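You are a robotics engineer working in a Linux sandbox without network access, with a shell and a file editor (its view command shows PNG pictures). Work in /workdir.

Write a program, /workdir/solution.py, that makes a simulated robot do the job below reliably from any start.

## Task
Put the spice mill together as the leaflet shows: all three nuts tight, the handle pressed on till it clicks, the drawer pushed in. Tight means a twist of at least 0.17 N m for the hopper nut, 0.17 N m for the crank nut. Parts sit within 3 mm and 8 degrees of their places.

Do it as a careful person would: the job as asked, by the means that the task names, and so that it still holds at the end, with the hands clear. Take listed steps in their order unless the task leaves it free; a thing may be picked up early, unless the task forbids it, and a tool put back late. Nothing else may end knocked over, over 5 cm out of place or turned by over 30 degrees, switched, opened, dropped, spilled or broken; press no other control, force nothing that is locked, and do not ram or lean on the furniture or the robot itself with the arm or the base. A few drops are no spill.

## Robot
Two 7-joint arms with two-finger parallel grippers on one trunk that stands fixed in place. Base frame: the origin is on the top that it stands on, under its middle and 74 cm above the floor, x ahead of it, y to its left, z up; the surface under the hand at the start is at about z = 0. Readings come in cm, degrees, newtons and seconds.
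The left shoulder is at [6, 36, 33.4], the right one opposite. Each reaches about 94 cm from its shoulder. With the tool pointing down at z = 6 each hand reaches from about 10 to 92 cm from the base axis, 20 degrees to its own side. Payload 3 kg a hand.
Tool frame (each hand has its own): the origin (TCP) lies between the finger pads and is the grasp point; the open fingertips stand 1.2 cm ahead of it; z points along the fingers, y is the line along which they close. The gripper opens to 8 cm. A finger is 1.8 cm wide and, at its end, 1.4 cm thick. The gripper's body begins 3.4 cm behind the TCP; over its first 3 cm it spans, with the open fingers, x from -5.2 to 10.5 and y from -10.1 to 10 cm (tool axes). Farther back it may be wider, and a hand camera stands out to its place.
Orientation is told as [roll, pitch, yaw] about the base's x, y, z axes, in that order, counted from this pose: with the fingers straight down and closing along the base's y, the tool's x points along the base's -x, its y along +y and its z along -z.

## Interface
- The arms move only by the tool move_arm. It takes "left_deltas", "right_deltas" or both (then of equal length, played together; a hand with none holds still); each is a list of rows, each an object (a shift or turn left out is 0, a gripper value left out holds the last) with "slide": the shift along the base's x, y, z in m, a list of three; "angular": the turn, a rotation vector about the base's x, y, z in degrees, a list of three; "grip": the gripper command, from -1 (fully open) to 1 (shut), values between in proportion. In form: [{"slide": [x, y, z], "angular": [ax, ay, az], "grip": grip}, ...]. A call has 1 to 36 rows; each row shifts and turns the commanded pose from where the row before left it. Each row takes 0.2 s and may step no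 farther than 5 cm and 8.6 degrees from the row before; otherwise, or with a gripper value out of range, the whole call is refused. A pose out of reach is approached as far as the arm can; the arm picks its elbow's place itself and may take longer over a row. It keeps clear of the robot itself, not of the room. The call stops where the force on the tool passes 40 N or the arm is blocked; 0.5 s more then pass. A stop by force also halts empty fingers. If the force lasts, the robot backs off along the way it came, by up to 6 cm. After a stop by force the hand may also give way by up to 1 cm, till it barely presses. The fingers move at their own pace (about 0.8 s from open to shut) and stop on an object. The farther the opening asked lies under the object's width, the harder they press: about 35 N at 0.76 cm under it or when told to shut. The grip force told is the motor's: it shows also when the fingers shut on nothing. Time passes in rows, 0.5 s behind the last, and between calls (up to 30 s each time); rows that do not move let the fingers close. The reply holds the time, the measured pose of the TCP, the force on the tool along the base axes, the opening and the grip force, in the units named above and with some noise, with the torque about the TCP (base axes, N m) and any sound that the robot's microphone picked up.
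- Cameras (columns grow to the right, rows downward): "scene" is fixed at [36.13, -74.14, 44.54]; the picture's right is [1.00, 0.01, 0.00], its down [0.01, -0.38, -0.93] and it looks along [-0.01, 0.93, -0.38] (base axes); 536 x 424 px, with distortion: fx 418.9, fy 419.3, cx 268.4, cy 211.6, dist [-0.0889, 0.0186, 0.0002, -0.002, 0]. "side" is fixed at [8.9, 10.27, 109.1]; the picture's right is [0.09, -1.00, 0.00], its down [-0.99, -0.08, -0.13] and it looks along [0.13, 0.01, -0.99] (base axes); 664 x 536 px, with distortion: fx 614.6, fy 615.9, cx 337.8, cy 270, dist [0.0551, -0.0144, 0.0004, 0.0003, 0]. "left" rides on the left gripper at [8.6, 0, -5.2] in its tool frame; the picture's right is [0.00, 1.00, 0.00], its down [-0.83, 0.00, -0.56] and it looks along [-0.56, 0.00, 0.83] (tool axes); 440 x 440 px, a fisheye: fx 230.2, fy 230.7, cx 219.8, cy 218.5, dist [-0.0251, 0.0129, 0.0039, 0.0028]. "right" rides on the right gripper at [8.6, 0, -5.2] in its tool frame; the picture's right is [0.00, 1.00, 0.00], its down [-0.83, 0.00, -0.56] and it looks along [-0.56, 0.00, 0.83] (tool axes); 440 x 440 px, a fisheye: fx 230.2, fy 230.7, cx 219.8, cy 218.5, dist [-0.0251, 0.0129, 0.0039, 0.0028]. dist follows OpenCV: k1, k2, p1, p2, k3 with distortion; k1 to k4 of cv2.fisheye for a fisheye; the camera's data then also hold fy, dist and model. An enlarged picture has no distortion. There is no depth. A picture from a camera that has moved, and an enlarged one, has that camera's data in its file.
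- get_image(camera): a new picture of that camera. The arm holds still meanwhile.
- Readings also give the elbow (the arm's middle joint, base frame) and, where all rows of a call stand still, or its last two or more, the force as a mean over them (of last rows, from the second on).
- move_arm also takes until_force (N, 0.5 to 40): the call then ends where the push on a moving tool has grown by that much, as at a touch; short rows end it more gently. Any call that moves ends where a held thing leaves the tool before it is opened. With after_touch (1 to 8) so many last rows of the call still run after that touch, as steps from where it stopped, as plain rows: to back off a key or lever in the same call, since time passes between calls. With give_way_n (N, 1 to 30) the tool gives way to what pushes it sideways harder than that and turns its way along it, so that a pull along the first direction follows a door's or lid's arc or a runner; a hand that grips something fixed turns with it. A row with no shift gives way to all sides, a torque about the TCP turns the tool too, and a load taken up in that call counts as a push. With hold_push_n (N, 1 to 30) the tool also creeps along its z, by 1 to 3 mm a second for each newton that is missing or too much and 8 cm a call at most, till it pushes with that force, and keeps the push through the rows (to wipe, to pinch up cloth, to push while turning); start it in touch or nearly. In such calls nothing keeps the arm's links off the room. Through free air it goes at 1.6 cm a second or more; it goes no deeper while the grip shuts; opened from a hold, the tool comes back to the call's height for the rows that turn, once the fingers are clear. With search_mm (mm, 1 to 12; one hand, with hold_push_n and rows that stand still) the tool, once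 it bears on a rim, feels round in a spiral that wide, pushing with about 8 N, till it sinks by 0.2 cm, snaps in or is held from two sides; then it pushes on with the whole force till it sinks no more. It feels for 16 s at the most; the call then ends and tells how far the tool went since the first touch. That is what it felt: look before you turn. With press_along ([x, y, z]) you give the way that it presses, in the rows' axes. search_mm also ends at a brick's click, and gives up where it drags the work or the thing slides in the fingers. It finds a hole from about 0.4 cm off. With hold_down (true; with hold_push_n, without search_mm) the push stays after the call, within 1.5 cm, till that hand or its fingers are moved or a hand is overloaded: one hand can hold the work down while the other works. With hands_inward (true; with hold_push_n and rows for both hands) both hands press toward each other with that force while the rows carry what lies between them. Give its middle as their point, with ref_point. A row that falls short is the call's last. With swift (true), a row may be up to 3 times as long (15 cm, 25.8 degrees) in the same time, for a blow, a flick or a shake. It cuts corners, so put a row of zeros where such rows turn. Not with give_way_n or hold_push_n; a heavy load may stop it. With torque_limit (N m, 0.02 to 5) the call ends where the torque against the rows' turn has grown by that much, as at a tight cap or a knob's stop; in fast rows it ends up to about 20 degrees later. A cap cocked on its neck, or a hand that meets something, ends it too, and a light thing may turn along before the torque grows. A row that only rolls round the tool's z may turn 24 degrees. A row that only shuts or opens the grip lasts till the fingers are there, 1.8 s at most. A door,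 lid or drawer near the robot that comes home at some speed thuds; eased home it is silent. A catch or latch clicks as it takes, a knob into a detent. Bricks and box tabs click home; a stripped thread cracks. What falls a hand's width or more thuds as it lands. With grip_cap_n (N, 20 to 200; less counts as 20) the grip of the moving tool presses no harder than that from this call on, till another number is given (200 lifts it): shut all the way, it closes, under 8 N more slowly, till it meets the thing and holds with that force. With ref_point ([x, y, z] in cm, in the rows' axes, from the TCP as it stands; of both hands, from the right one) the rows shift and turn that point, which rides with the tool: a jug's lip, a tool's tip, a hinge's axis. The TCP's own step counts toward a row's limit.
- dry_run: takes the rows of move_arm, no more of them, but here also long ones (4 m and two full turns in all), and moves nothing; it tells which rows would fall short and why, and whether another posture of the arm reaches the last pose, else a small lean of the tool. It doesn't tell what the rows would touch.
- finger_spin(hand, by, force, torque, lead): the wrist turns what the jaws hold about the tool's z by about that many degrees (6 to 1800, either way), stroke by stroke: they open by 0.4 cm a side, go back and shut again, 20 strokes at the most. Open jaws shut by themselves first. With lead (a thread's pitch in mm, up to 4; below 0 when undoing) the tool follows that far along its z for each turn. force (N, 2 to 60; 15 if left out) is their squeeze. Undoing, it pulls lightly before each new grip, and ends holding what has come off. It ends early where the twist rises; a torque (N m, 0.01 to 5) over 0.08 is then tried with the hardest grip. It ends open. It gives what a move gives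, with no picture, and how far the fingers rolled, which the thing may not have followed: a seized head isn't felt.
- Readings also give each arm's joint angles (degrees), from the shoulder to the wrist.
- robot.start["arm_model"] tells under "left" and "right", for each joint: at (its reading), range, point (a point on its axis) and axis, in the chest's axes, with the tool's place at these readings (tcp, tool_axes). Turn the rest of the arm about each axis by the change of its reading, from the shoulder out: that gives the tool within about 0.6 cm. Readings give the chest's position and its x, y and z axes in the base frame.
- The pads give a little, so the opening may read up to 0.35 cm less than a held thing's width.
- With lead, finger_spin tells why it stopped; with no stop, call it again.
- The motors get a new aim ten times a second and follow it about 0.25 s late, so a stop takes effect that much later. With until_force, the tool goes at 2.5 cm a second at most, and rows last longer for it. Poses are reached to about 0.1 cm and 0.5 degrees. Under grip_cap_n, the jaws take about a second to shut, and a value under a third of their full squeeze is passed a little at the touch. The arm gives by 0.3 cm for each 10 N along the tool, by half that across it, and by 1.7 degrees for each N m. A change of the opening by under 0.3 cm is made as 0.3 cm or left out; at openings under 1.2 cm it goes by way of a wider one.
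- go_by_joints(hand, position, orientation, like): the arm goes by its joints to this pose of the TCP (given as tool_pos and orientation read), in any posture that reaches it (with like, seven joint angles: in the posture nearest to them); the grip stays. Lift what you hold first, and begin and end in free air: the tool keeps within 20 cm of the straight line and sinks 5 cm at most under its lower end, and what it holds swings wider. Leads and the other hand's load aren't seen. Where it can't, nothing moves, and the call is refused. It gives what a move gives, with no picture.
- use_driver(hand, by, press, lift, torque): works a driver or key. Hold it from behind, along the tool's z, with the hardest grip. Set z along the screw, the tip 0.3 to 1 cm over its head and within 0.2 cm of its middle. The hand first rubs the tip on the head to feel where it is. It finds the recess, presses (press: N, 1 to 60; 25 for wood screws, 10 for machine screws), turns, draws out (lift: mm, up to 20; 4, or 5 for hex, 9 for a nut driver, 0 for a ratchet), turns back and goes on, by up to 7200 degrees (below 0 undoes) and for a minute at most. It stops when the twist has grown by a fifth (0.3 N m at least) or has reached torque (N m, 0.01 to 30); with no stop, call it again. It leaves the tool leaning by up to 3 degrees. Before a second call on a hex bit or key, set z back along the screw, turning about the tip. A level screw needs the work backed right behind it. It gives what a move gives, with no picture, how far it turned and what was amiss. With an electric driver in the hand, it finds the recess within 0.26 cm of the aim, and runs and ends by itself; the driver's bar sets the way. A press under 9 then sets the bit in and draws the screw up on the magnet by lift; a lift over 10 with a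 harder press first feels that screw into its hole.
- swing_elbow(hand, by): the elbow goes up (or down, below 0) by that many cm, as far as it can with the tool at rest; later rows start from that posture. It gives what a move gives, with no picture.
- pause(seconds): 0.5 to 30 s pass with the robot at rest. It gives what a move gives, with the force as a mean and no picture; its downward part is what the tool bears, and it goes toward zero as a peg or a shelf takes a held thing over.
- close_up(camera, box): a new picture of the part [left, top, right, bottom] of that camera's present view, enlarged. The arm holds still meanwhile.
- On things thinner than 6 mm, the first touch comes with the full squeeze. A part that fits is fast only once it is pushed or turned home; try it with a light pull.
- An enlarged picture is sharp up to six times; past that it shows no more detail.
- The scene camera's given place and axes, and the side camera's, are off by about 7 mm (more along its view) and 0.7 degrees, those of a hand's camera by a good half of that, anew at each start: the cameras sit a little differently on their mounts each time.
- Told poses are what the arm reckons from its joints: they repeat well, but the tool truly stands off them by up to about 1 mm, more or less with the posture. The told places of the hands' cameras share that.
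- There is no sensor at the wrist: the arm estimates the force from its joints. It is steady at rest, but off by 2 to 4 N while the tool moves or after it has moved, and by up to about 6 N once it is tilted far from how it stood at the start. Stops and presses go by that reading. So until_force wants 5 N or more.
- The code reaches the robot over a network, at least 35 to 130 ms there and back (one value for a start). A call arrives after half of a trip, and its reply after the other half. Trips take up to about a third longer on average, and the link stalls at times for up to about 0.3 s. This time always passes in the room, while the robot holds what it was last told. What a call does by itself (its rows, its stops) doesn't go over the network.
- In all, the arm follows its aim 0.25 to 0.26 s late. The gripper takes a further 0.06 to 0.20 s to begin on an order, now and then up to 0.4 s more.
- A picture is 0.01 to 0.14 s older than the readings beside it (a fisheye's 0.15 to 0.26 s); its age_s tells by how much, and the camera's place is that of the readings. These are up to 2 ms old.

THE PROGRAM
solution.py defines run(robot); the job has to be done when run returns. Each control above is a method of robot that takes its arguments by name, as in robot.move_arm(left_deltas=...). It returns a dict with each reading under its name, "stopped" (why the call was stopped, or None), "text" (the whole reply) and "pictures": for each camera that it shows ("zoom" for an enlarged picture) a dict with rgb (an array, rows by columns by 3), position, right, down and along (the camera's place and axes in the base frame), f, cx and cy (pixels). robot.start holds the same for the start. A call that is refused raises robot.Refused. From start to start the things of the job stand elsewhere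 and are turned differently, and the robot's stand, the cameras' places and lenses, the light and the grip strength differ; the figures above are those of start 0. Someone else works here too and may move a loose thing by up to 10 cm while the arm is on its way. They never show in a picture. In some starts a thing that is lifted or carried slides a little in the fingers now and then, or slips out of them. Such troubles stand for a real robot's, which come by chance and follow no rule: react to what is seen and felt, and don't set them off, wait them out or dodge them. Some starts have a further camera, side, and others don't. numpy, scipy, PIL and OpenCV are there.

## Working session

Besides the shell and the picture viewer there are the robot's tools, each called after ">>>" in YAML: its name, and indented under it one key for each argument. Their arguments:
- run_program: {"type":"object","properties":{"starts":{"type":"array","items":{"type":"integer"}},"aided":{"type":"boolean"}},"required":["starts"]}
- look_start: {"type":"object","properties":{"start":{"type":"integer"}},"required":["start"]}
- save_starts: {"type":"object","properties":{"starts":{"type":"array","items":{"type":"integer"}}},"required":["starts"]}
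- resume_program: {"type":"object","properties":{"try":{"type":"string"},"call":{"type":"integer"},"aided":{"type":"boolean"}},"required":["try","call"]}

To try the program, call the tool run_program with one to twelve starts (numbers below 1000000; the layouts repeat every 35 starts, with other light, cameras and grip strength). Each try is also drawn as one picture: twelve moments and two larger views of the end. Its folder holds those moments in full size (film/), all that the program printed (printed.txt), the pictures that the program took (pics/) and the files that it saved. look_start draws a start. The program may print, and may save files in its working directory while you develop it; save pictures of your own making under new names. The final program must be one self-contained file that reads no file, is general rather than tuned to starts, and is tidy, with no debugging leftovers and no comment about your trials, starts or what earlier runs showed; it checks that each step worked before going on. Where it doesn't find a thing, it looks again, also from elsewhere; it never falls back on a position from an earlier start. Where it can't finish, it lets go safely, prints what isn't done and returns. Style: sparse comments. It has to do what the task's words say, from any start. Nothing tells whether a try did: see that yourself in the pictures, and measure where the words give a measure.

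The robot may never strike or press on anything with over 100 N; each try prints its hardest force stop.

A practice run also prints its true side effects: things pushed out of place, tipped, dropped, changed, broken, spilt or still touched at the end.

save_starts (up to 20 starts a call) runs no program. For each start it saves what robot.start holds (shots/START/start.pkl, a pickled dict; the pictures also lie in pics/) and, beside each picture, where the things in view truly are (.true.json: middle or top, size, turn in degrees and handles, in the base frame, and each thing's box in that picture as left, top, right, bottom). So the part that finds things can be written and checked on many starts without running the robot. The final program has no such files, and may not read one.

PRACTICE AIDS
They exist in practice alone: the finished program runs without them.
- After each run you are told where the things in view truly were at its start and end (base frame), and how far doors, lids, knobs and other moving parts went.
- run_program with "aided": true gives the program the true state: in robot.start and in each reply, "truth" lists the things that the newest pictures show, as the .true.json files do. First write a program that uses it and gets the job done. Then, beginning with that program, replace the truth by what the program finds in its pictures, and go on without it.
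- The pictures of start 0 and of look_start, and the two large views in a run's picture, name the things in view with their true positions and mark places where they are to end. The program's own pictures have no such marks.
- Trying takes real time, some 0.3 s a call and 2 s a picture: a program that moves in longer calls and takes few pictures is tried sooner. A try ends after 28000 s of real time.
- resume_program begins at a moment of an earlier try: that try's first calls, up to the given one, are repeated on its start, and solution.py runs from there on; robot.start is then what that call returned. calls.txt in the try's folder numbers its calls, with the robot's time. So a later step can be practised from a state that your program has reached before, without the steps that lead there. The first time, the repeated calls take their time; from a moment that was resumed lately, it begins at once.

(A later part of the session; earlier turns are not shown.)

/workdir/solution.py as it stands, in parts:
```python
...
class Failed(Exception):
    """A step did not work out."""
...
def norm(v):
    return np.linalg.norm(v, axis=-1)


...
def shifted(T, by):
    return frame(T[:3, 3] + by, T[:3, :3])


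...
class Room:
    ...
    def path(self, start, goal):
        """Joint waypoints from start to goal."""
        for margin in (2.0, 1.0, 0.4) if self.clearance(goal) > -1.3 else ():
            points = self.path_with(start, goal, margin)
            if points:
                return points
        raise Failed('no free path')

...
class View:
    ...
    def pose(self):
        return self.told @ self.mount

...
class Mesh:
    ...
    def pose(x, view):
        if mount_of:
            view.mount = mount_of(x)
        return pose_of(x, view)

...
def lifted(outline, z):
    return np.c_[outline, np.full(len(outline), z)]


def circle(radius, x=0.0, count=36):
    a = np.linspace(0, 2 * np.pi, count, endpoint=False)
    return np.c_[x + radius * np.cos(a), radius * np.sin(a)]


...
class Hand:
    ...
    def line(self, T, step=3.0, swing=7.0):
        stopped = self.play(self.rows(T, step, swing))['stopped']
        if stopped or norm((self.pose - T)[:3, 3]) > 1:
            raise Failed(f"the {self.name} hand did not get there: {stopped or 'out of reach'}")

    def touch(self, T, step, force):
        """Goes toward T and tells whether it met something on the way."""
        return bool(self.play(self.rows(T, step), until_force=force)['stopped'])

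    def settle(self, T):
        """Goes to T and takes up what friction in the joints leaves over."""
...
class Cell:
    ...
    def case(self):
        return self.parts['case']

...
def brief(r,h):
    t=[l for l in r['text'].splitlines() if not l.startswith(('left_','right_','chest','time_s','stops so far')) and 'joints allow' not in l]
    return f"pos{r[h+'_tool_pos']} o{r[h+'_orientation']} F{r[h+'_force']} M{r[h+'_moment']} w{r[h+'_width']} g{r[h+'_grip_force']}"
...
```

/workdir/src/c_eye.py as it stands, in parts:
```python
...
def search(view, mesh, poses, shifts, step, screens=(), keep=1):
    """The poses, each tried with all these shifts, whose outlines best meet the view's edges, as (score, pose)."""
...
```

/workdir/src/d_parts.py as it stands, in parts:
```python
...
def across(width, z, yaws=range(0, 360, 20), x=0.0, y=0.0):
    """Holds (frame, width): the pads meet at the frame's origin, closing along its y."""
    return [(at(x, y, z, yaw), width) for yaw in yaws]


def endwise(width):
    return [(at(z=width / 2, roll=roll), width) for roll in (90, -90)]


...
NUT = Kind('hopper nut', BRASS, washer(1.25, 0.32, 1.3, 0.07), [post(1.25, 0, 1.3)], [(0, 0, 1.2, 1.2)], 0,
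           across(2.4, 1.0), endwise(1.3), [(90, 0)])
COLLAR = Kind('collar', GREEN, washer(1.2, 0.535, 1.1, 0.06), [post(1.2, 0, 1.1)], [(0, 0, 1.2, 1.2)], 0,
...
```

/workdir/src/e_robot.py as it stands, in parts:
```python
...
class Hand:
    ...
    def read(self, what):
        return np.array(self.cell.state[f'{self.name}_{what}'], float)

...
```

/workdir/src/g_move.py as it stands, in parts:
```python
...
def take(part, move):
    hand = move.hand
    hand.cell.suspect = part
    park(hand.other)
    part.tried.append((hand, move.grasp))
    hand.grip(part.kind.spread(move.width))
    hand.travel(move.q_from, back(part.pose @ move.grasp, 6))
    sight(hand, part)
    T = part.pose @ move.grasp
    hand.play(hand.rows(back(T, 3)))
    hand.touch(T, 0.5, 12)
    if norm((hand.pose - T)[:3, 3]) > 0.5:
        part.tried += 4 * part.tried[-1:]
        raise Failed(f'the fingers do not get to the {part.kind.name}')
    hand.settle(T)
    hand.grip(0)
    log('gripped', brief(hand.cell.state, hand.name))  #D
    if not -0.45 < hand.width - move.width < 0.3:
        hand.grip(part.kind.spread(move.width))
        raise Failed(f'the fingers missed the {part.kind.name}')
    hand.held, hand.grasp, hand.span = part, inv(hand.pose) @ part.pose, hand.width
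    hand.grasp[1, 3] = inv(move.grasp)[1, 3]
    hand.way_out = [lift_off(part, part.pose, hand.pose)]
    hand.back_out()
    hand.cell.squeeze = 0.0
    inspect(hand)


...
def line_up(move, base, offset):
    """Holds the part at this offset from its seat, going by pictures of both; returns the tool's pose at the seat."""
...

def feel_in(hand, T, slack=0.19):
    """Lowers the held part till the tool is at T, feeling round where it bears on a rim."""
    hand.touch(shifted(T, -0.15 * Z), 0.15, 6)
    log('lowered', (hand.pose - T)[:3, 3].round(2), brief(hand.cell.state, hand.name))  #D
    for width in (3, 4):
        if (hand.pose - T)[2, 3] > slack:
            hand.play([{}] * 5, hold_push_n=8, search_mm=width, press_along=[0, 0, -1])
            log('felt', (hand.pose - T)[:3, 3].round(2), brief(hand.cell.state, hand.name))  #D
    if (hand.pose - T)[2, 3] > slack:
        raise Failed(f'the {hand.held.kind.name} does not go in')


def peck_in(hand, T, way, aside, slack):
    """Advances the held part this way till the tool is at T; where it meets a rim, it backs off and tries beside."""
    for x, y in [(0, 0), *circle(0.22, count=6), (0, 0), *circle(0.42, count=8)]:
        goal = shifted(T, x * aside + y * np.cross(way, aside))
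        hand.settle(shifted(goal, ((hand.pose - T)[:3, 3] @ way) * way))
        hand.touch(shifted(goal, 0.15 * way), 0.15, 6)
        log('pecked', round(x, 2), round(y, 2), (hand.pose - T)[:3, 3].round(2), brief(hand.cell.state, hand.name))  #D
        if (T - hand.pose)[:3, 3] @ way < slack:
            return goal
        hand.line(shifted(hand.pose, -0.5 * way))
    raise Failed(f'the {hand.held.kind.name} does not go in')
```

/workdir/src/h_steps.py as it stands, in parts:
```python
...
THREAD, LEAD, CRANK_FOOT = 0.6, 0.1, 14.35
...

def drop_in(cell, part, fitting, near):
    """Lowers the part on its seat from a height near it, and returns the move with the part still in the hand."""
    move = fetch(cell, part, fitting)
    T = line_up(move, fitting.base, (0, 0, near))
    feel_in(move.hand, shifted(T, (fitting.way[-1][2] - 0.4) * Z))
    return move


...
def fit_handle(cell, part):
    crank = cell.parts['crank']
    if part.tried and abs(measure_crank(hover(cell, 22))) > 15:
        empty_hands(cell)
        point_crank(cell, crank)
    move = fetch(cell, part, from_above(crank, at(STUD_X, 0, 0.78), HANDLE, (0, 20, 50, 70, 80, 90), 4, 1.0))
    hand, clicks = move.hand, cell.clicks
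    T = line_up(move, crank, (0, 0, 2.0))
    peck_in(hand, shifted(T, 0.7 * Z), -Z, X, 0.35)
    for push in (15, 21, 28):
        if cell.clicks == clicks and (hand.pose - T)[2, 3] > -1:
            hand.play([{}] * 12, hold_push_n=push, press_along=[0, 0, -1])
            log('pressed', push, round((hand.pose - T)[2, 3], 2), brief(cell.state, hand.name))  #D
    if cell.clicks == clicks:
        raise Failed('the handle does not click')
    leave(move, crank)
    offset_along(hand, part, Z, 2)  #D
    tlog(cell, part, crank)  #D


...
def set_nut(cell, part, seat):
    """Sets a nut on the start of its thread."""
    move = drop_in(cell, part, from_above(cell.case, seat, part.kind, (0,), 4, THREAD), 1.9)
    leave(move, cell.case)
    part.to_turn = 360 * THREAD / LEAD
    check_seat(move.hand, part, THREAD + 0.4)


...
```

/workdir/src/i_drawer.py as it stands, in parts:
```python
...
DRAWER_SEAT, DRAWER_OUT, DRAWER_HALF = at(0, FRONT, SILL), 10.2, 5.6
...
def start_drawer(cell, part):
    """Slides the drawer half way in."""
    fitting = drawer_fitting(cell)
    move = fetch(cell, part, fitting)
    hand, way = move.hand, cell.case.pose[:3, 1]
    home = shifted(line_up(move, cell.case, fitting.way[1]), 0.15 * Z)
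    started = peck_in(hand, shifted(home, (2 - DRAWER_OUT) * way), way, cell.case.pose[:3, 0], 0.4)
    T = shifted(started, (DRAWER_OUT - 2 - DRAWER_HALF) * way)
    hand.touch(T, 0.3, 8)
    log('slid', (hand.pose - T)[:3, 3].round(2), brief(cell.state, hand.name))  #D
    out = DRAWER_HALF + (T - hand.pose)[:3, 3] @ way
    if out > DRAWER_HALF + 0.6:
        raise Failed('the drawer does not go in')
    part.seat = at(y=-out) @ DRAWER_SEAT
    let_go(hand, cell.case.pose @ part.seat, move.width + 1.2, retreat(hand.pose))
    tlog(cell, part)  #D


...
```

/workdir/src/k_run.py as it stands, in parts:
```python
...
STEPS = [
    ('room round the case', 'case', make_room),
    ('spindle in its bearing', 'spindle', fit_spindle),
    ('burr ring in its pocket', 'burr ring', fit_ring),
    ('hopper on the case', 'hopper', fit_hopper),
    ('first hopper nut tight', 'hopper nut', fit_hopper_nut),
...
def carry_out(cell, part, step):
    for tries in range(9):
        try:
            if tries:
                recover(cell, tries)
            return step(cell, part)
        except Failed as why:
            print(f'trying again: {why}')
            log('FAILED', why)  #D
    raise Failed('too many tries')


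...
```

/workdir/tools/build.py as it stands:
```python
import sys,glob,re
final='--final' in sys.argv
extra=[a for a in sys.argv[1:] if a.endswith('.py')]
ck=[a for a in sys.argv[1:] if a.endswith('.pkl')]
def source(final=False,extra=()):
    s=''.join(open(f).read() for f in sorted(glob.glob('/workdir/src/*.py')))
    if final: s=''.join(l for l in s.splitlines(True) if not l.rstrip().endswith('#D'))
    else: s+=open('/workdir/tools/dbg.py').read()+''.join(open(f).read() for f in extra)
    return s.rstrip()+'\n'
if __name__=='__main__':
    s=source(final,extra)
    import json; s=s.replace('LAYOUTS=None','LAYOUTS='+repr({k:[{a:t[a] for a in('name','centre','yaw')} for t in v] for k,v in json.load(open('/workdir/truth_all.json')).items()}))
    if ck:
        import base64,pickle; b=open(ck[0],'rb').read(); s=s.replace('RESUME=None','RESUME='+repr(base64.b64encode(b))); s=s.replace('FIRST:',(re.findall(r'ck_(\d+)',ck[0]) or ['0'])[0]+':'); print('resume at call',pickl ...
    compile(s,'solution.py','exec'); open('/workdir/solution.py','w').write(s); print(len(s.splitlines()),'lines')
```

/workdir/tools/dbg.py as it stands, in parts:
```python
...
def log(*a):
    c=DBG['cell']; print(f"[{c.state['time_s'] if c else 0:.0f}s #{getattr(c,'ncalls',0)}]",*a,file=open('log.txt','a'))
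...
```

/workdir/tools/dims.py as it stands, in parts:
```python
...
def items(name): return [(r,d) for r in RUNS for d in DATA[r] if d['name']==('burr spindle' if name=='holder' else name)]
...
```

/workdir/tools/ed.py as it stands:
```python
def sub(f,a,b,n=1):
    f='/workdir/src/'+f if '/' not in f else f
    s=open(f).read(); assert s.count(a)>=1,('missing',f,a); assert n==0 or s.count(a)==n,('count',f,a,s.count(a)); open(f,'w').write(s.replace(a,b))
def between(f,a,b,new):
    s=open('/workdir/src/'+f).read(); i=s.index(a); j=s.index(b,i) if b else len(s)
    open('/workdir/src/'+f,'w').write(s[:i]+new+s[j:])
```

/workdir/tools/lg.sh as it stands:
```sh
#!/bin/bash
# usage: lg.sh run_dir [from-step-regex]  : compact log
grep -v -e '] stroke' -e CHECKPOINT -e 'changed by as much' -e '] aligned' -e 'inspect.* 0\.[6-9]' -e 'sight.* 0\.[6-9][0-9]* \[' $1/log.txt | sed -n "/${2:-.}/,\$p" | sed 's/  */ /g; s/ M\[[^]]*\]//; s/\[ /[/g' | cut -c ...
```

```bash
cd /workdir; tools/lg.sh runs/048_start2 'STEP drawer' 170 | grep -v -e showing -e 'found case' -e twists | head -70
```

```text
[1569s #1073] STEP drawer pushed in
[1569s #1073] fit plan drawer left 2.75 1.74 [-0. -2.14 1.69] ypr[-90. 15. 0.]
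[1577s #1080] sight drawer 0.58 [19.96 -3.41 -0. ] ypr[-95.9 0. 0. ] moved [0.1 -0.22 -0. ] ypr[-0.1 0. 0. ]
[1582s #1084] gripped pos[17.87, -3.18, 1.69] o[0.0, 15.2, 173.9] F[-0.5, -0.5, 3.3] w1.66 g24.9
[1584s #1088] inspect drawer 0.37 change [-0.09 0.04 -0.15] ypr[0.4 0.3 0.3] err 0.2 tilt 0/0
[1596s #1096] sight case 0.57 [27.14 17.23 0. ] ypr[117.5 0. 0. ] moved [-0.04 0.03 0. ] ypr[-0.7 0. 0. ]
[1600s #1100] inspect drawer 0.48 change [-0.13 -0.02 0.11] ypr[0. 0. 0.] err 0.3 tilt 1/1
[1603s #1103] sight case 0.53 [26.88 17.47 -0. ] ypr[117.8 0. 0. ] moved [0.33 0.12 -0. ] ypr[0.3 0. 0. ]
[1603s #1104] inspect drawer 0.48 change [0.11 -0.03 -0.04] ypr[0. 0. 0.] err 0.2 tilt 1/0
[1612s #1113] pecked 0 0 [1.29 0.63 -0.01] pos[42.0, 25.45, 2.77] o[0.4, 15.0, 28.1] F[2.8, 1.4, -1.7] w1.66 g24.9
[1616s #1117] pecked 0.22 0.0 [1.16 0.77 0.09] pos[41.87, 25.59, 2.87] o[0.3, 14.8, 28.0] F[4.2, 2.6, -1.6] w1.66 g24.5
[1622s #1122] pecked 0.11 0.19 [1.17 0.69 -0.19] pos[41.88, 25.51, 2.59] o[0.8, 14.8, 28.1] F[4.0, 2.2, -0.3] w1.66 g25.0
[1627s #1127] pecked -0.11 0.19 [1.24 0.52 -0.15] pos[41.95, 25.34, 2.63] o[0.3, 14.9, 28.0] F[2.5, 0.1, 0.4] w1.66 g25.1
[1634s #1134] pecked -0.22 0.0 [1.26 0.44 0.03] pos[41.97, 25.26, 2.81] o[0.5, 15.3, 28.4] F[2.3, 1.8, -0.8] w1.66 g25.1
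[1637s #1137] pecked -0.11 -0.19 [1.19 0.46 0.17] pos[41.9, 25.28, 2.95] o[0.4, 15.1, 27.8] F[3.3, 1.7, -1.3] w1.66 g25.6
[1641s #1140] pecked 0.11 -0.19 [1.11 0.64 0.29] pos[41.82, 25.46, 3.07] o[0.2, 14.6, 28.0] F[2.0, 1.1, -2.3] w1.66 g25.4
[1645s #1144] pecked 0 0 [1.08 0.54 0.04] pos[41.79, 25.36, 2.82] o[0.3, 14.7, 28.0] F[2.1, 1.3, -1.9] w1.66 g25.3
[1649s #1148] pecked 0.42 0.0 [0.9 0.88 0.08] pos[41.61, 25.7, 2.86] o[0.4, 14.9, 28.0] F[2.5, 1.1, -0.2] w1.66 g25.0
[1656s #1155] pecked 0.3 0.3 [0.97 0.77 -0.24] pos[41.68, 25.59, 2.54] o[0.5, 15.0, 28.0] F[2.5, 1.2, -2.0] w1.66 g25.2
[1659s #1158] pecked 0.0 0.42 [1.08 0.55 -0.38] pos[41.79, 25.37, 2.4] o[0.3, 14.6, 28.0] F[3.2, 3.1, -0.5] w1.66 g24.6
[1663s #1162] pecked -0.3 0.3 [1.56 0.49 -0.32] pos[42.27, 25.31, 2.46] o[0.4, 15.1, 28.0] F[2.6, 2.8, 1.3] w1.66 g24.9
[1669s #1169] pecked -0.42 0.0 [1.64 0.38 0.01] pos[42.35, 25.2, 2.79] o[0.5, 14.9, 28.1] F[4.4, 1.4, -1.8] w1.66 g24.9
[1676s #1176] pecked -0.3 -0.3 [1.56 0.48 0.24] pos[42.27, 25.3, 3.02] o[0.5, 14.8, 28.1] F[3.7, 1.6, -0.5] w1.66 g24.1
[1682s #1183] pecked -0.0 -0.42 [1.44 0.74 0.38] pos[42.15, 25.56, 3.16] o[0.5, 15.3, 28.1] F[3.6, 1.2, -0.5] w1.66 g25.3
[1688s #1189] pecked 0.3 -0.3 [1.28 1.03 0.34] pos[41.99, 25.85, 3.12] o[0.4, 14.9, 28.2] F[2.5, 1.6, -1.9] w1.66 g25.5
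[1689s #1190] FAILED the drawer does not go in
[1707s #1208] inspect drawer 0.33 change [0.02 -0. 0.27] ypr[-0.3 6.7 -2.3] err 0.5 tilt 1/7
[1707s #1208] FAILED the drawer is not seen well in the fingers
[1714s #1216] inspect drawer 0.26 change [-0.06 -0.04 0.01] ypr[1.3 0.3 -0.6] err 0.4 tilt 1/0
[1718s #1218] put pos[39.3, -10.0, 1.66] o[0.4, 14.9, 0.2] F[1.1, 2.3, 3.2] w1.66 g24.8
[1729s #1229] found drawer 0.64 0.61 True [1. 0.93 1. ] FALSE off 12.2 turned 177 [37. -10.]
[1729s #1229] fit plan drawer left 0.78 1.74 [0. -2.14 1.69] ypr[90. -15. 0.]
[1739s #1233] sight drawer 0.57 [36.85 -9.87 -0. ] ypr[87.3 0. 0. ] moved [-0.07 0.34 -0. ] ypr[0.1 0. 0. ]
[1748s #1241] gripped pos[39.01, -9.99, 1.71] o[-0.1, -14.8, 177.4] F[1.4, 2.2, 0.8] w1.66 g25.0
[1774s #1263] pecked 0 0 [0.81 0.46 -0.05] pos[42.04, 25.33, 2.63] o[-0.1, -16.3, -151.5] F[2.0, 1.3, -1.7] w1.66 g24.8
[1778s #1267] pecked 0.22 0.0 [0.75 0.6 0.05] pos[41.98, 25.47, 2.73] o[0.0, -15.8, -151.4] F[3.2, 0.5, -0.8] w1.66 g25.0
[1782s #1270] pecked 0.11 0.19 [0.77 0.44 -0.09] pos[42.0, 25.31, 2.59] o[-0.1, -16.2, -151.4] F[1.7, -0.4, -0.5] w1.66 g24.4
[1785s #1273] pecked -0.11 0.19 [0.82 0.37 -0.22] pos[42.05, 25.24, 2.46] o[0.0, -15.8, -151.4] F[3.7, 1.8, -1.1] w1.66 g24.6
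[1792s #1280] pecked -0.22 0.0 [1.01 0.25 -0.03] pos[42.24, 25.12, 2.65] o[0.3, -16.0, -151.8] F[3.0, 2.0, -1.2] w1.66 g24.7
[1797s #1285] pecked -0.11 -0.19 [0.91 0.41 0.2 ] pos[42.14, 25.28, 2.88] o[-0.1, -15.9, -151.3] F[2.0, 0.6, -1.4] w1.66 g24.7
[1800s #1288] pecked 0.11 -0.19 [0.78 0.63 0.21] pos[42.01, 25.5, 2.89] o[0.2, -16.1, -151.6] F[2.0, 1.7, 0.2] w1.66 g25.4
[1807s #1295] pecked 0 0 [0.72 0.36 0.03] pos[41.95, 25.23, 2.71] o[0.1, -16.3, -151.2] F[1.8, 0.3, 0.8] w1.66 g25.0
[1813s #1300] pecked 0.42 0.0 [0.47 0.73 -0.01] pos[41.7, 25.6, 2.67] o[0.2, -16.1, -151.3] F[1.7, 0.2, -0.3] w1.66 g25.3
[1819s #1307] pecked 0.3 0.3 [0.58 0.56 -0.26] pos[41.81, 25.43, 2.42] o[0.2, -16.1, -151.4] F[3.2, 0.7, -0.3] w1.66 g25.5
[1824s #1312] pecked 0.0 0.42 [0.69 0.4 -0.44] pos[41.92, 25.27, 2.24] o[0.2, -16.0, -151.3] F[3.7, 1.2, -1.6] w1.66 g24.6
[1829s #1316] pecked -0.3 0.3 [0.74 0.02 -0.25] pos[41.97, 24.89, 2.43] o[-0.4, -16.1, -151.4] F[2.8, -0.4, -0.3] w1.66 g24.5
[1833s #1320] pecked -0.42 0.0 [1.15 0.17 -0.03] pos[42.38, 25.04, 2.65] o[0.1, -16.1, -151.4] F[2.1, 1.4, -0.7] w1.66 g25.4
[1838s #1325] pecked -0.3 -0.3 [1.05 0.26 0.29] pos[42.28, 25.13, 2.97] o[-0.2, -15.9, -151.1] F[2.9, 1.3, -1.2] w1.66 g24.9
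[1843s #1331] pecked -0.0 -0.42 [0.94 0.48 0.36] pos[42.17, 25.35, 3.04] o[0.1, -15.9, -151.2] F[4.8, 1.6, -0.2] w1.66 g25.0
[1847s #1334] pecked 0.3 -0.3 [0.79 0.81 0.32] pos[42.02, 25.68, 3.0] o[0.1, -15.9, -151.7] F[2.9, 0.6, -0.6] w1.66 g24.9
[1848s #1335] FAILED the drawer does not go in
[1881s #1364] pecked 0 0 [0.69 0.38 0.06] pos[42.03, 25.33, 2.79] o[0.5, -16.1, -149.0] F[2.7, 2.4, -1.2] w1.66 g24.4
[1885s #1367] pecked 0.22 0.0 [0.6 0.51 0.01] pos[41.94, 25.46, 2.74] o[0.5, -16.1, -149.1] F[3.4, 2.4, -1.3] w1.66 g25.7
[1889s #1371] pecked 0.11 0.19 [0.66 0.4 -0.19] pos[42.0, 25.35, 2.54] o[1.2, -15.8, -149.2] F[3.0, 0.2, 0.1] w1.66 g24.9
[1894s #1375] pecked -0.11 0.19 [-0.11 -0.1 -0.21] pos[41.23, 24.85, 2.52] o[0.5, -16.1, -149.0] F[3.5, 0.6, -1.1] w1.66 g24.7
[1897s #1376] slid [0.04 -0.04 -0.02] pos[39.14, 23.58, 2.52] o[0.5, -16.0, -149.5] F[2.7, 1.9, 0.7] w1.66 g24.7
[1899s #1379] TRUE mill drawer rel [-0.02 -8.14 2.9 ] yaw 0 tilt 3 [0.7, 5.1]
[1916s #1385] closed 0.14178780476687594 pos[35.63, 21.86, 3.46] o[-0.1, 44.5, 28.3] F[9.7, 5.4, -1.5] w0.0 g19.7 [-0. -9.75 3.34] ypr[-90. 45. 0.]
[1922s #1391] offset drawer 0.68 [0. 0.09 0.02] ypr[-0.1 0. -1.5]
[1922s #1392] TRUE mill drawer rel [-0.1 -2.1 2.9] yaw 0 tilt 0 [1.0, 4.9]
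```

```bash
cd /workdir; sed -n '/STEP collar/,/STEP crank on/p' runs/048_start23/log.txt | grep -v -e showing -e 'found case' -e twists -e 'changed by as much' | sed 's/  */ /g; s/\[ /[/g' | cut -c1-200
```

```text
[670s #524] STEP collar on the spindle
[670s #524] fit plan collar left 1.38 2.35 [-0. -0. 1.4] ypr[-40. 0. 0.]
[674s #529] sight collar 0.69 [48.93 6.73 0. ] ypr[-2.8 0. 0. ] moved [0.02 0.01 0. ] ypr[0. 0. 0.]
[684s #537] gripped pos[48.95, 6.71, 1.45] o[0.2, -0.1, -43.1] F[-0.4, 1.2, 0.6] M[-0.15, 0.01, -0.22] w2.16 g37.3
[686s #540] inspect collar 0.85 change [0.21 -0.05 -0.21] ypr[0. 0. 0.] err 0.2 tilt 0/0
[689s #544] sight case 0.7 [40.25 -14.03 0.01] ypr[-82.8 0. 0. ] moved [-0.07 0.03 -0.02] ypr[0.2 0. 0. ]
[689s #545] inspect collar 0.84 change [0.02 0.01 0.03] ypr[0. 0. 0.] err 0.3 tilt 0/0
[691s #548] sight case 0.66 [40.22 -14.09 0.05] ypr[-82.8 0. 0. ] moved [0.06 -0.04 0.04] ypr[0. 0. 0.]
[691s #549] inspect collar 0.79 change [-0.01 -0.02 -0.06] ypr[0. 0. 0.] err 0.3 tilt 0/0
[695s #553] aligned pos[40.36, -14.28, 17.96] o[0.1, -0.2, -63.4] F[-1.2, 0.7, -0.2] M[-0.34, -0.05, -0.02] w2.16 g37.3
[701s #554] lowered [-0.01 -0. 0.21] pos[40.37, -14.3, 14.56] o[0.3, 0.1, -62.9] F[0.6, 0.6, 0.2] M[-0.07, 0.15, -0.14] w2.16 g37.8
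[705s #555] move_arm says ['the left tool went since the first touch: [-0.13, 0.17, 0.0]', 'stopped in row 5 (left hand): it sank and bears again, or is held from two sides; the commanded pose is now 
[705s #555] felt [-0.13 0.16 0.2 ] pos[40.25, -14.14, 14.55] o[0.4, -0.4, -62.9] F[1.1, -0.7, -0.3] M[-0.24, 0.01, -0.1] w2.16 g36.8
[722s #556] move_arm says ['the left tool went since the first touch: [-0.06, 0.0, 0.0]']
[722s #556] felt [-0.19 0.17 0.2 ] pos[40.19, -14.13, 14.55] o[0.6, -0.7, -62.7] F[11.8, -8.0, 3.5] M[0.01, -0.16, -0.25] w2.16 g37.2
[722s #556] FAILED the collar does not go in
[737s #571] sight case 0.69 [40.22 -14.02 0.04] ypr[-82.9 0. 0. ] moved [-0.08 -0. 0.04] ypr[0.4 0. 0. ]
[737s #572] inspect collar 0.83 change [0.03 0.08 -0. ] ypr[0.1 0.7 -0.5] err 0.2 tilt 0/1
[742s #579] sight case 0.7 [40.15 -14.04 0.04] ypr[-82.9 0. 0. ] moved [0.01 -0.07 -0. ] ypr[-0.1 0. 0. ]
[742s #580] inspect collar 0.82 change [0.01 -0.09 -0. ] ypr[0. 0. 0.] err 0.3 tilt 1/0
[743s #581] aligned pos[40.37, -14.3, 17.95] o[-0.2, -0.7, -63.2] F[-0.4, 0.2, -0.5] M[-0.09, 0.13, -0.03] w2.16 g37.4
[749s #582] lowered [-0.03 0.01 0.21] pos[40.31, -14.26, 14.55] o[-0.1, -0.7, -63.2] F[-1.5, 0.9, 4.5] M[0.06, -0.08, -0.12] w2.16 g36.8
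[753s #583] move_arm says ['the left tool went since the first touch: [-0.13, 0.17, 0.02]', 'stopped in row 5 (left hand): it sank and bears again, or is held from two sides; the commanded pose is now
[753s #583] felt [-0.16 0.17 0.21] pos[40.18, -14.1, 14.55] o[-0.2, -1.5, -63.8] F[0.4, -0.7, 0.5] M[-0.24, 0.01, -0.15] w2.16 g37.2
[759s #584] move_arm says ['the left tool went since the first touch: [0.18, -0.05, 0.0]', 'stopped in row 5 (left hand): it sank and bears again, or is held from two sides; the commanded pose is now 
[759s #584] felt [0.04 0.12 0.2 ] pos[40.38, -14.15, 14.54] o[-0.4, -1.1, -64.0] F[-1.2, 1.2, 0.5] M[-0.13, 0.2, -0.17] w2.16 g37.2
[759s #584] FAILED the collar does not go in
[766s #592] inspect collar 0.83 change [-0.04 0.04 0.02] ypr[0. 0. 0.] err 0.3 tilt 0/0
[770s #594] put pos[21.97, -2.22, 1.46] o[-0.3, -0.7, -100.4] F[-0.4, 0.9, 1.3] M[-0.14, 0.02, -0.29] w2.16 g36.8
[781s #607] found collar 0.72 0.8 True [1. 0.97 1. ] FALSE off 28.2 turned 0 [22. -2.]
[781s #607] fit plan collar left 1.4 2.35 [0.11 -0.04 1.64] ypr[-20. 20. 0.]
[789s #613] sight collar 0.75 [22.09 -2.14 0. ] ypr[-2.1 0. 0. ] moved [-0.01 0.03 0. ] ypr[0. 0. 0.]
[795s #618] gripped pos[22.21, -2.16, 1.64] o[0.0, 20.1, -21.9] F[1.1, 1.1, 0.0] M[-0.29, 0.4, -0.01] w2.24 g36.8
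[798s #621] inspect collar 0.7 change [0.2 -0.1 -0.16] ypr[0. 0. 0.] err 0.3 tilt 0/0
[801s #625] sight case 0.75 [40.24 -14.08 0.01] ypr[-83. 0. 0.] moved [0. 0.01 0.01] ypr[0.3 0. 0. ]
[801s #626] inspect collar 0.72 change [0. 0.01 0.06] ypr[-0.2 1.2 0.1] err 0.2 tilt 0/1
[806s #633] sight case 0.72 [40.19 -14.1 0.04] ypr[-83. 0. 0.] moved [0.01 -0.05 0.03] ypr[0. 0. 0.]
[806s #634] inspect collar 0.8 change [0. -0.03 -0.04] ypr[0. 0. 0.] err 0.3 tilt 1/0
[809s #637] aligned pos[40.44, -14.02, 18.16] o[0.2, 18.9, -2.9] F[-0.8, 0.7, 0.3] M[-0.18, -0.06, -0.25] w2.24 g37.0
[814s #638] lowered [-0.01 -0.02 0.15] pos[40.45, -14.02, 14.72] o[-0.3, 18.9, -3.1] F[0.7, 0.8, 1.5] M[-0.21, 0.05, -0.02] w2.24 g37.0
[818s #642] offset collar 0.76 [-0.02 -0.01 0.22] ypr[0.4 -0.3 0. ]
[818s #643] TRUE spindle collar rel [0.01 0.1 13.7 ] yaw -22 tilt 0 [13.1, 14.2]
[819s #644] CHECKPOINT 7
[819s #644] STEP crank on the square
```

```bash
cd /workdir; cat > /tmp/s.py <<'EOF'
import glob,re,collections,numpy as np
ch=collections.defaultdict(list)
for f in sorted(glob.glob('/workdir/runs/04*_start*/log.txt')):
    L=open(f).read().splitlines(); step=''; pk=[]; last=''
    for l in L:
        if 'STEP' in l: step=l.split('STEP')[1]
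        if '] inspect' in l and 'gripped' in last:
            m=re.search(r'inspect (.*?) (\d\.\d+) change \[(.*?)\]',l); ch[m[1]].append([float(m[2])]+[float(x) for x in m[3].split()])
        if 'says' not in l: last=l
        if 'fit plan drawer' in l: plan=re.sub(' +',' ',l.split('fit plan drawer')[1])
        if 'drawer' in step:
            if '] pecked' in l: pk.append(re.search(r'pecked (\S+) (\S+) \[(.*?)\] pos\[(.*?)\] o\[(.*?)\]',l).groups())
            if ('] slid' in l or 'FAILED' in l) and pk:
                print(f.split('/')[-2],len(pk),'ok' if 'slid' in l else 'FAIL',pk[-1][:2],'z',pk[0][3].split(',')[2],pk[-1][3].split(',')[2],'pitch',pk[-1][4].split(',')[1],plan); pk=[]
for k,v in ch.items():
    v=np.array(v); g=v[np.abs(v[:,1:]).max(1)<.5]; print(k,len(v),len(g),g.mean(0).round(2),g.std(0).round(2))
EOF
python3 /tmp/s.py
```

```text
043_start0 4 ok ('-0.11', '0.19') z  3.24  3.07 pitch  -3.0  right 0.78 1.74 [ 0. -2.45 2.27] ypr[90. 0. 0.]
043_start18 4 ok ('-0.11', '0.19') z  3.35  3.21 pitch  0.6  left 2.25 1.74 [ 0. -2.45 2.27] ypr[90. 0. 0.]
043_start20 1 ok ('0', '0') z  3.19  3.19 pitch  38.8  right 1.27 1.74 [ 0. -2.63 2.22] ypr[-90. 30. 0.]
043_start3 1 ok ('0', '0') z  3.41  3.41 pitch  -1.6  right 0.86 1.74 [ 0. -2.45 2.27] ypr[90. 0. 0.]
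048_start0 4 ok ('-0.11', '0.19') z  2.69  2.5 pitch  -1.6  right 0.77 1.74 [ 0. -2.05 1.7 ] ypr[90. 0. 0.]
048_start11 1 ok ('0', '0') z  3.06  3.06 pitch  15.5  left 1.69 1.74 [ 0. -2.14 1.69] ypr[-90. 15. 0.]
048_start16 1 ok ('0', '0') z  2.92  2.92 pitch  29.8  right 0.54 1.74 [ 0. -2.22 1.69] ypr[-90. 30. 0.]
048_start2 16 FAIL ('0.3', '-0.3') z  2.77  3.12 pitch  14.9  left 2.75 1.74 [-0. -2.14 1.69] ypr[-90. 15. 0.]
048_start2 16 FAIL ('0.3', '-0.3') z  2.63  3.0 pitch  -15.9  left 0.78 1.74 [ 0. -2.14 1.69] ypr[ 90. -15. 0.]
048_start2 4 ok ('-0.11', '0.19') z  2.79  2.52 pitch  -16.1  left 0.78 1.74 [ 0. -2.14 1.69] ypr[ 90. -15. 0.]
048_start23 1 ok ('0', '0') z  2.62  2.62 pitch  16.0  left 1.66 1.74 [ 0. -2.14 1.69] ypr[-90. 15. 0.]
048_start4 3 ok ('0.11', '0.19') z  2.76  2.63 pitch  14.6  left 1.96 1.74 [-0. -2.14 1.69] ypr[-90. 15. 0.]
spindle 23 23 [ 0.65 -0.06  0.    0.05] [0.04 0.07 0.06 0.11]
burr ring 25 25 [ 0.57 -0.13  0.01  0.13] [0.03 0.09 0.05 0.09]
hopper nut 61 61 [ 0.8  -0.05  0.02  0.03] [0.07 0.08 0.05 0.1 ]
hopper 28 27 [ 0.8  -0.05 -0.    0.05] [0.03 0.07 0.05 0.09]
collar 23 23 [ 0.74  0.07  0.   -0.03] [0.04 0.08 0.05 0.09]
crank 31 31 [ 0.69 -0.03  0.    0.02] [0.13 0.1  0.06 0.1 ]
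crank nut 23 23 [ 0.8  -0.12 -0.    0.06] [0.04 0.09 0.05 0.09]
handle 28 27 [ 0.73 -0.12  0.    0.07] [0.04 0.14 0.06 0.14]
drawer 32 32 [ 0.59 -0.07 -0.01 -0.02] [0.08 0.14 0.05 0.09]
```

```bash
cd /workdir; cat > /tmp/e.py <<'EOF'
import sys; sys.path.insert(0,'/workdir/tools')
from ed import *
sub('g_move.py', """    hand.touch(T, 0.5, 12)
    if norm((hand.pose - T)[:3, 3]) > 0.5:
        part.tried += 4 * part.tried[-1:]
        raise Failed(f'the fingers do not get to the {part.kind.name}')
    hand.settle(T)
""", """    if hand.touch(T, 0.4, 12):
        part.tried += 4 * part.tried[-1:]
    else:
        hand.settle(T)
    if norm((hand.pose - T)[:3, 3]) > 0.7:
        raise Failed(f'the fingers do not get to the {part.kind.name}')
""")
sub('g_move.py',"def feel_in(hand, T, slack=0.19):","def feel_in(hand, T, slack):")
between('g_move.py',"def peck_in(",None,'''def peck_in(hand, T, way, offsets, slack):
    """Advances the held part this way till the tool is at T; where it meets a rim, it backs off and tries beside."""
    for offset in offsets:
        goal = shifted(T, offset)
        hand.settle(shifted(goal, ((hand.pose - T)[:3, 3] @ way) * way))
        hand.touch(shifted(goal, 0.15 * way), 0.09, 6)
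        log('pecked', np.round(offset, 2), round((T - hand.pose)[:3, 3] @ way, 2), brief(hand.cell.state, hand.name))  #D
        if (T - hand.pose)[:3, 3] @ way < slack:
            return goal
        hand.line(shifted(hand.pose, -0.4 * way))
    raise Failed(f'the {hand.held.kind.name} does not go in')
''')
sub('h_steps.py',"""def drop_in(cell, part, fitting, near):""","""def drop_in(cell, part, fitting, near, slack=0.4):""")
sub('h_steps.py',"(fitting.way[-1][2] - 0.4) * Z))","(fitting.way[-1][2] - 0.4) * Z), slack)")
sub('h_steps.py',"(0,), 4, THREAD), 1.9)","(0,), 4, THREAD), 1.9, 0.22)")
sub('h_steps.py',"peck_in(hand, shifted(T, 0.7 * Z), -Z, X, 0.35)","peck_in(hand, shifted(T, 0.7 * Z), -Z, lifted([(0, 0), *circle(0.22, count=6), *circle(0.42, count=8)], 0), 0.35)")
sub('i_drawer.py',"""    home = shifted(line_up(move, cell.case, fitting.way[1]), 0.15 * Z)
    started = peck_in(hand, shifted(home, (2 - DRAWER_OUT) * way), way, cell.case.pose[:3, 0], 0.4)
    T = shifted(started, (DRAWER_OUT - 2 - DRAWER_HALF) * way)
""","""    home = line_up(move, cell.case, fitting.way[1])
    # Held a little low, the drawer's back end slides on the plinth, which is level with the opening's floor.
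    tries = [(0, 0)] + [(x, -0.15) for x in (0, 0.15, -0.15, 0.3, -0.3)] + [(0, 0.25), (0, -0.4), (0.45, -0.2), (-0.45, -0.2)]
    offsets = [x * cell.case.pose[:3, 0] + z * Z for x, z in tries]
    started = peck_in(hand, shifted(home, (2 - DRAWER_OUT) * way), way, offsets, 0.4)
    T = shifted(started, (DRAWER_OUT - 2 - DRAWER_HALF) * way)
""")
sub('d_parts.py',"across(2.4, 1.0), endwise(1.3), [(90, 0)])","across(2.4, 1.0), across(2.4, 1.5) + endwise(1.3), [(90, 0)])")
sub('k_run.py',"for tries in range(9):","for tries in range(12):")
EOF
python3 /tmp/e.py; grep -n -A4 "^def lifted\|^def circle" src/*.py | head -20; grep -n -A28 "^class Part" src/*.py
cat > tools/x_8.py <<'EOF'
STEPS[1:-1]=[]
EOF
python3 tools/build.py tools/x_8.py; tail -5 solution.py | cut -c1-200
```

```text
src/c_eye.py:258:def lifted(outline, z):
src/c_eye.py-259-    return np.c_[outline, np.full(len(outline), z)]
src/c_eye.py-260-
src/c_eye.py-261-
src/c_eye.py:262:def circle(radius, x=0.0, count=36):
src/c_eye.py-263-    a = np.linspace(0, 2 * np.pi, count, endpoint=False)
src/c_eye.py-264-    return np.c_[x + radius * np.cos(a), radius * np.sin(a)]
src/c_eye.py-265-
src/c_eye.py-266-
src/d_parts.py:167:class Part:
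src/d_parts.py-168-    """A thing on the table; once it is fitted, seat is its pose on the case."""
src/d_parts.py-169-
src/d_parts.py-170-    def __init__(self, kind, pose=None):
src/d_parts.py-171-        self.kind, self.mesh, self.pose, self.seat = kind, kind.mesh, pose, None
src/d_parts.py-172-        self.tried, self.to_turn, self.pushes, self.tumbled = [], 0, 0, False
src/d_parts.py-173-
src/d_parts.py-174-    def grudge(self, hand, grasp):
src/d_parts.py-175-        """An extra cost for grasps like those already tried."""
src/d_parts.py-176-        return sum(0.4 for h, g in self.tried if h is hand and norm(turn_between(g, grasp)) < 25)
src/d_parts.py-177-
src/d_parts.py-178-    @property
src/d_parts.py-179-    def rests(self):
src/d_parts.py-180-        """The ways it may lie on the table, the likeliest first."""
src/d_parts.py-181-        usual = self.kind.rests[self.kind in (SPINDLE, HANDLE)]
src/d_parts.py-182-        return [usual] + [rest for rest in self.kind.rests if rest is not usual and self.tumbled and self.kind is not SPINDLE]
src/d_parts.py-183-
src/d_parts.py-184-    @property
src/d_parts.py-185-    def middle(self):
src/d_parts.py-186-        return apply(self.pose, self.kind.middle)
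src/d_parts.py-187-
src/d_parts.py-188-    @property
src/d_parts.py-189-    def points(self):
src/d_parts.py-190-        return apply(self.pose, self.kind.mesh.points)
src/d_parts.py-191-
src/d_parts.py-192-    @property
src/d_parts.py-193-    def blocks(self):
src/d_parts.py-194-        return [(self.pose @ T, half, rounding) for T, half, rounding in self.kind.blocks]
src/d_parts.py-195-
2546 lines
    ts=[t for t in DBG.get('truth',()) if TRUE.get(t['name'],(0,))[0] is part.kind]
    if not ts: return ''
    t=min(ts,key=lambda t:norm(part.middle-t['centre']))
    return f"err {norm(part.middle-t['centre']):.1f} tilt {t['tilt']}/{angle_between(part.pose[:3,2],Z):.0f}"
STEPS[1:-1]=[]
```

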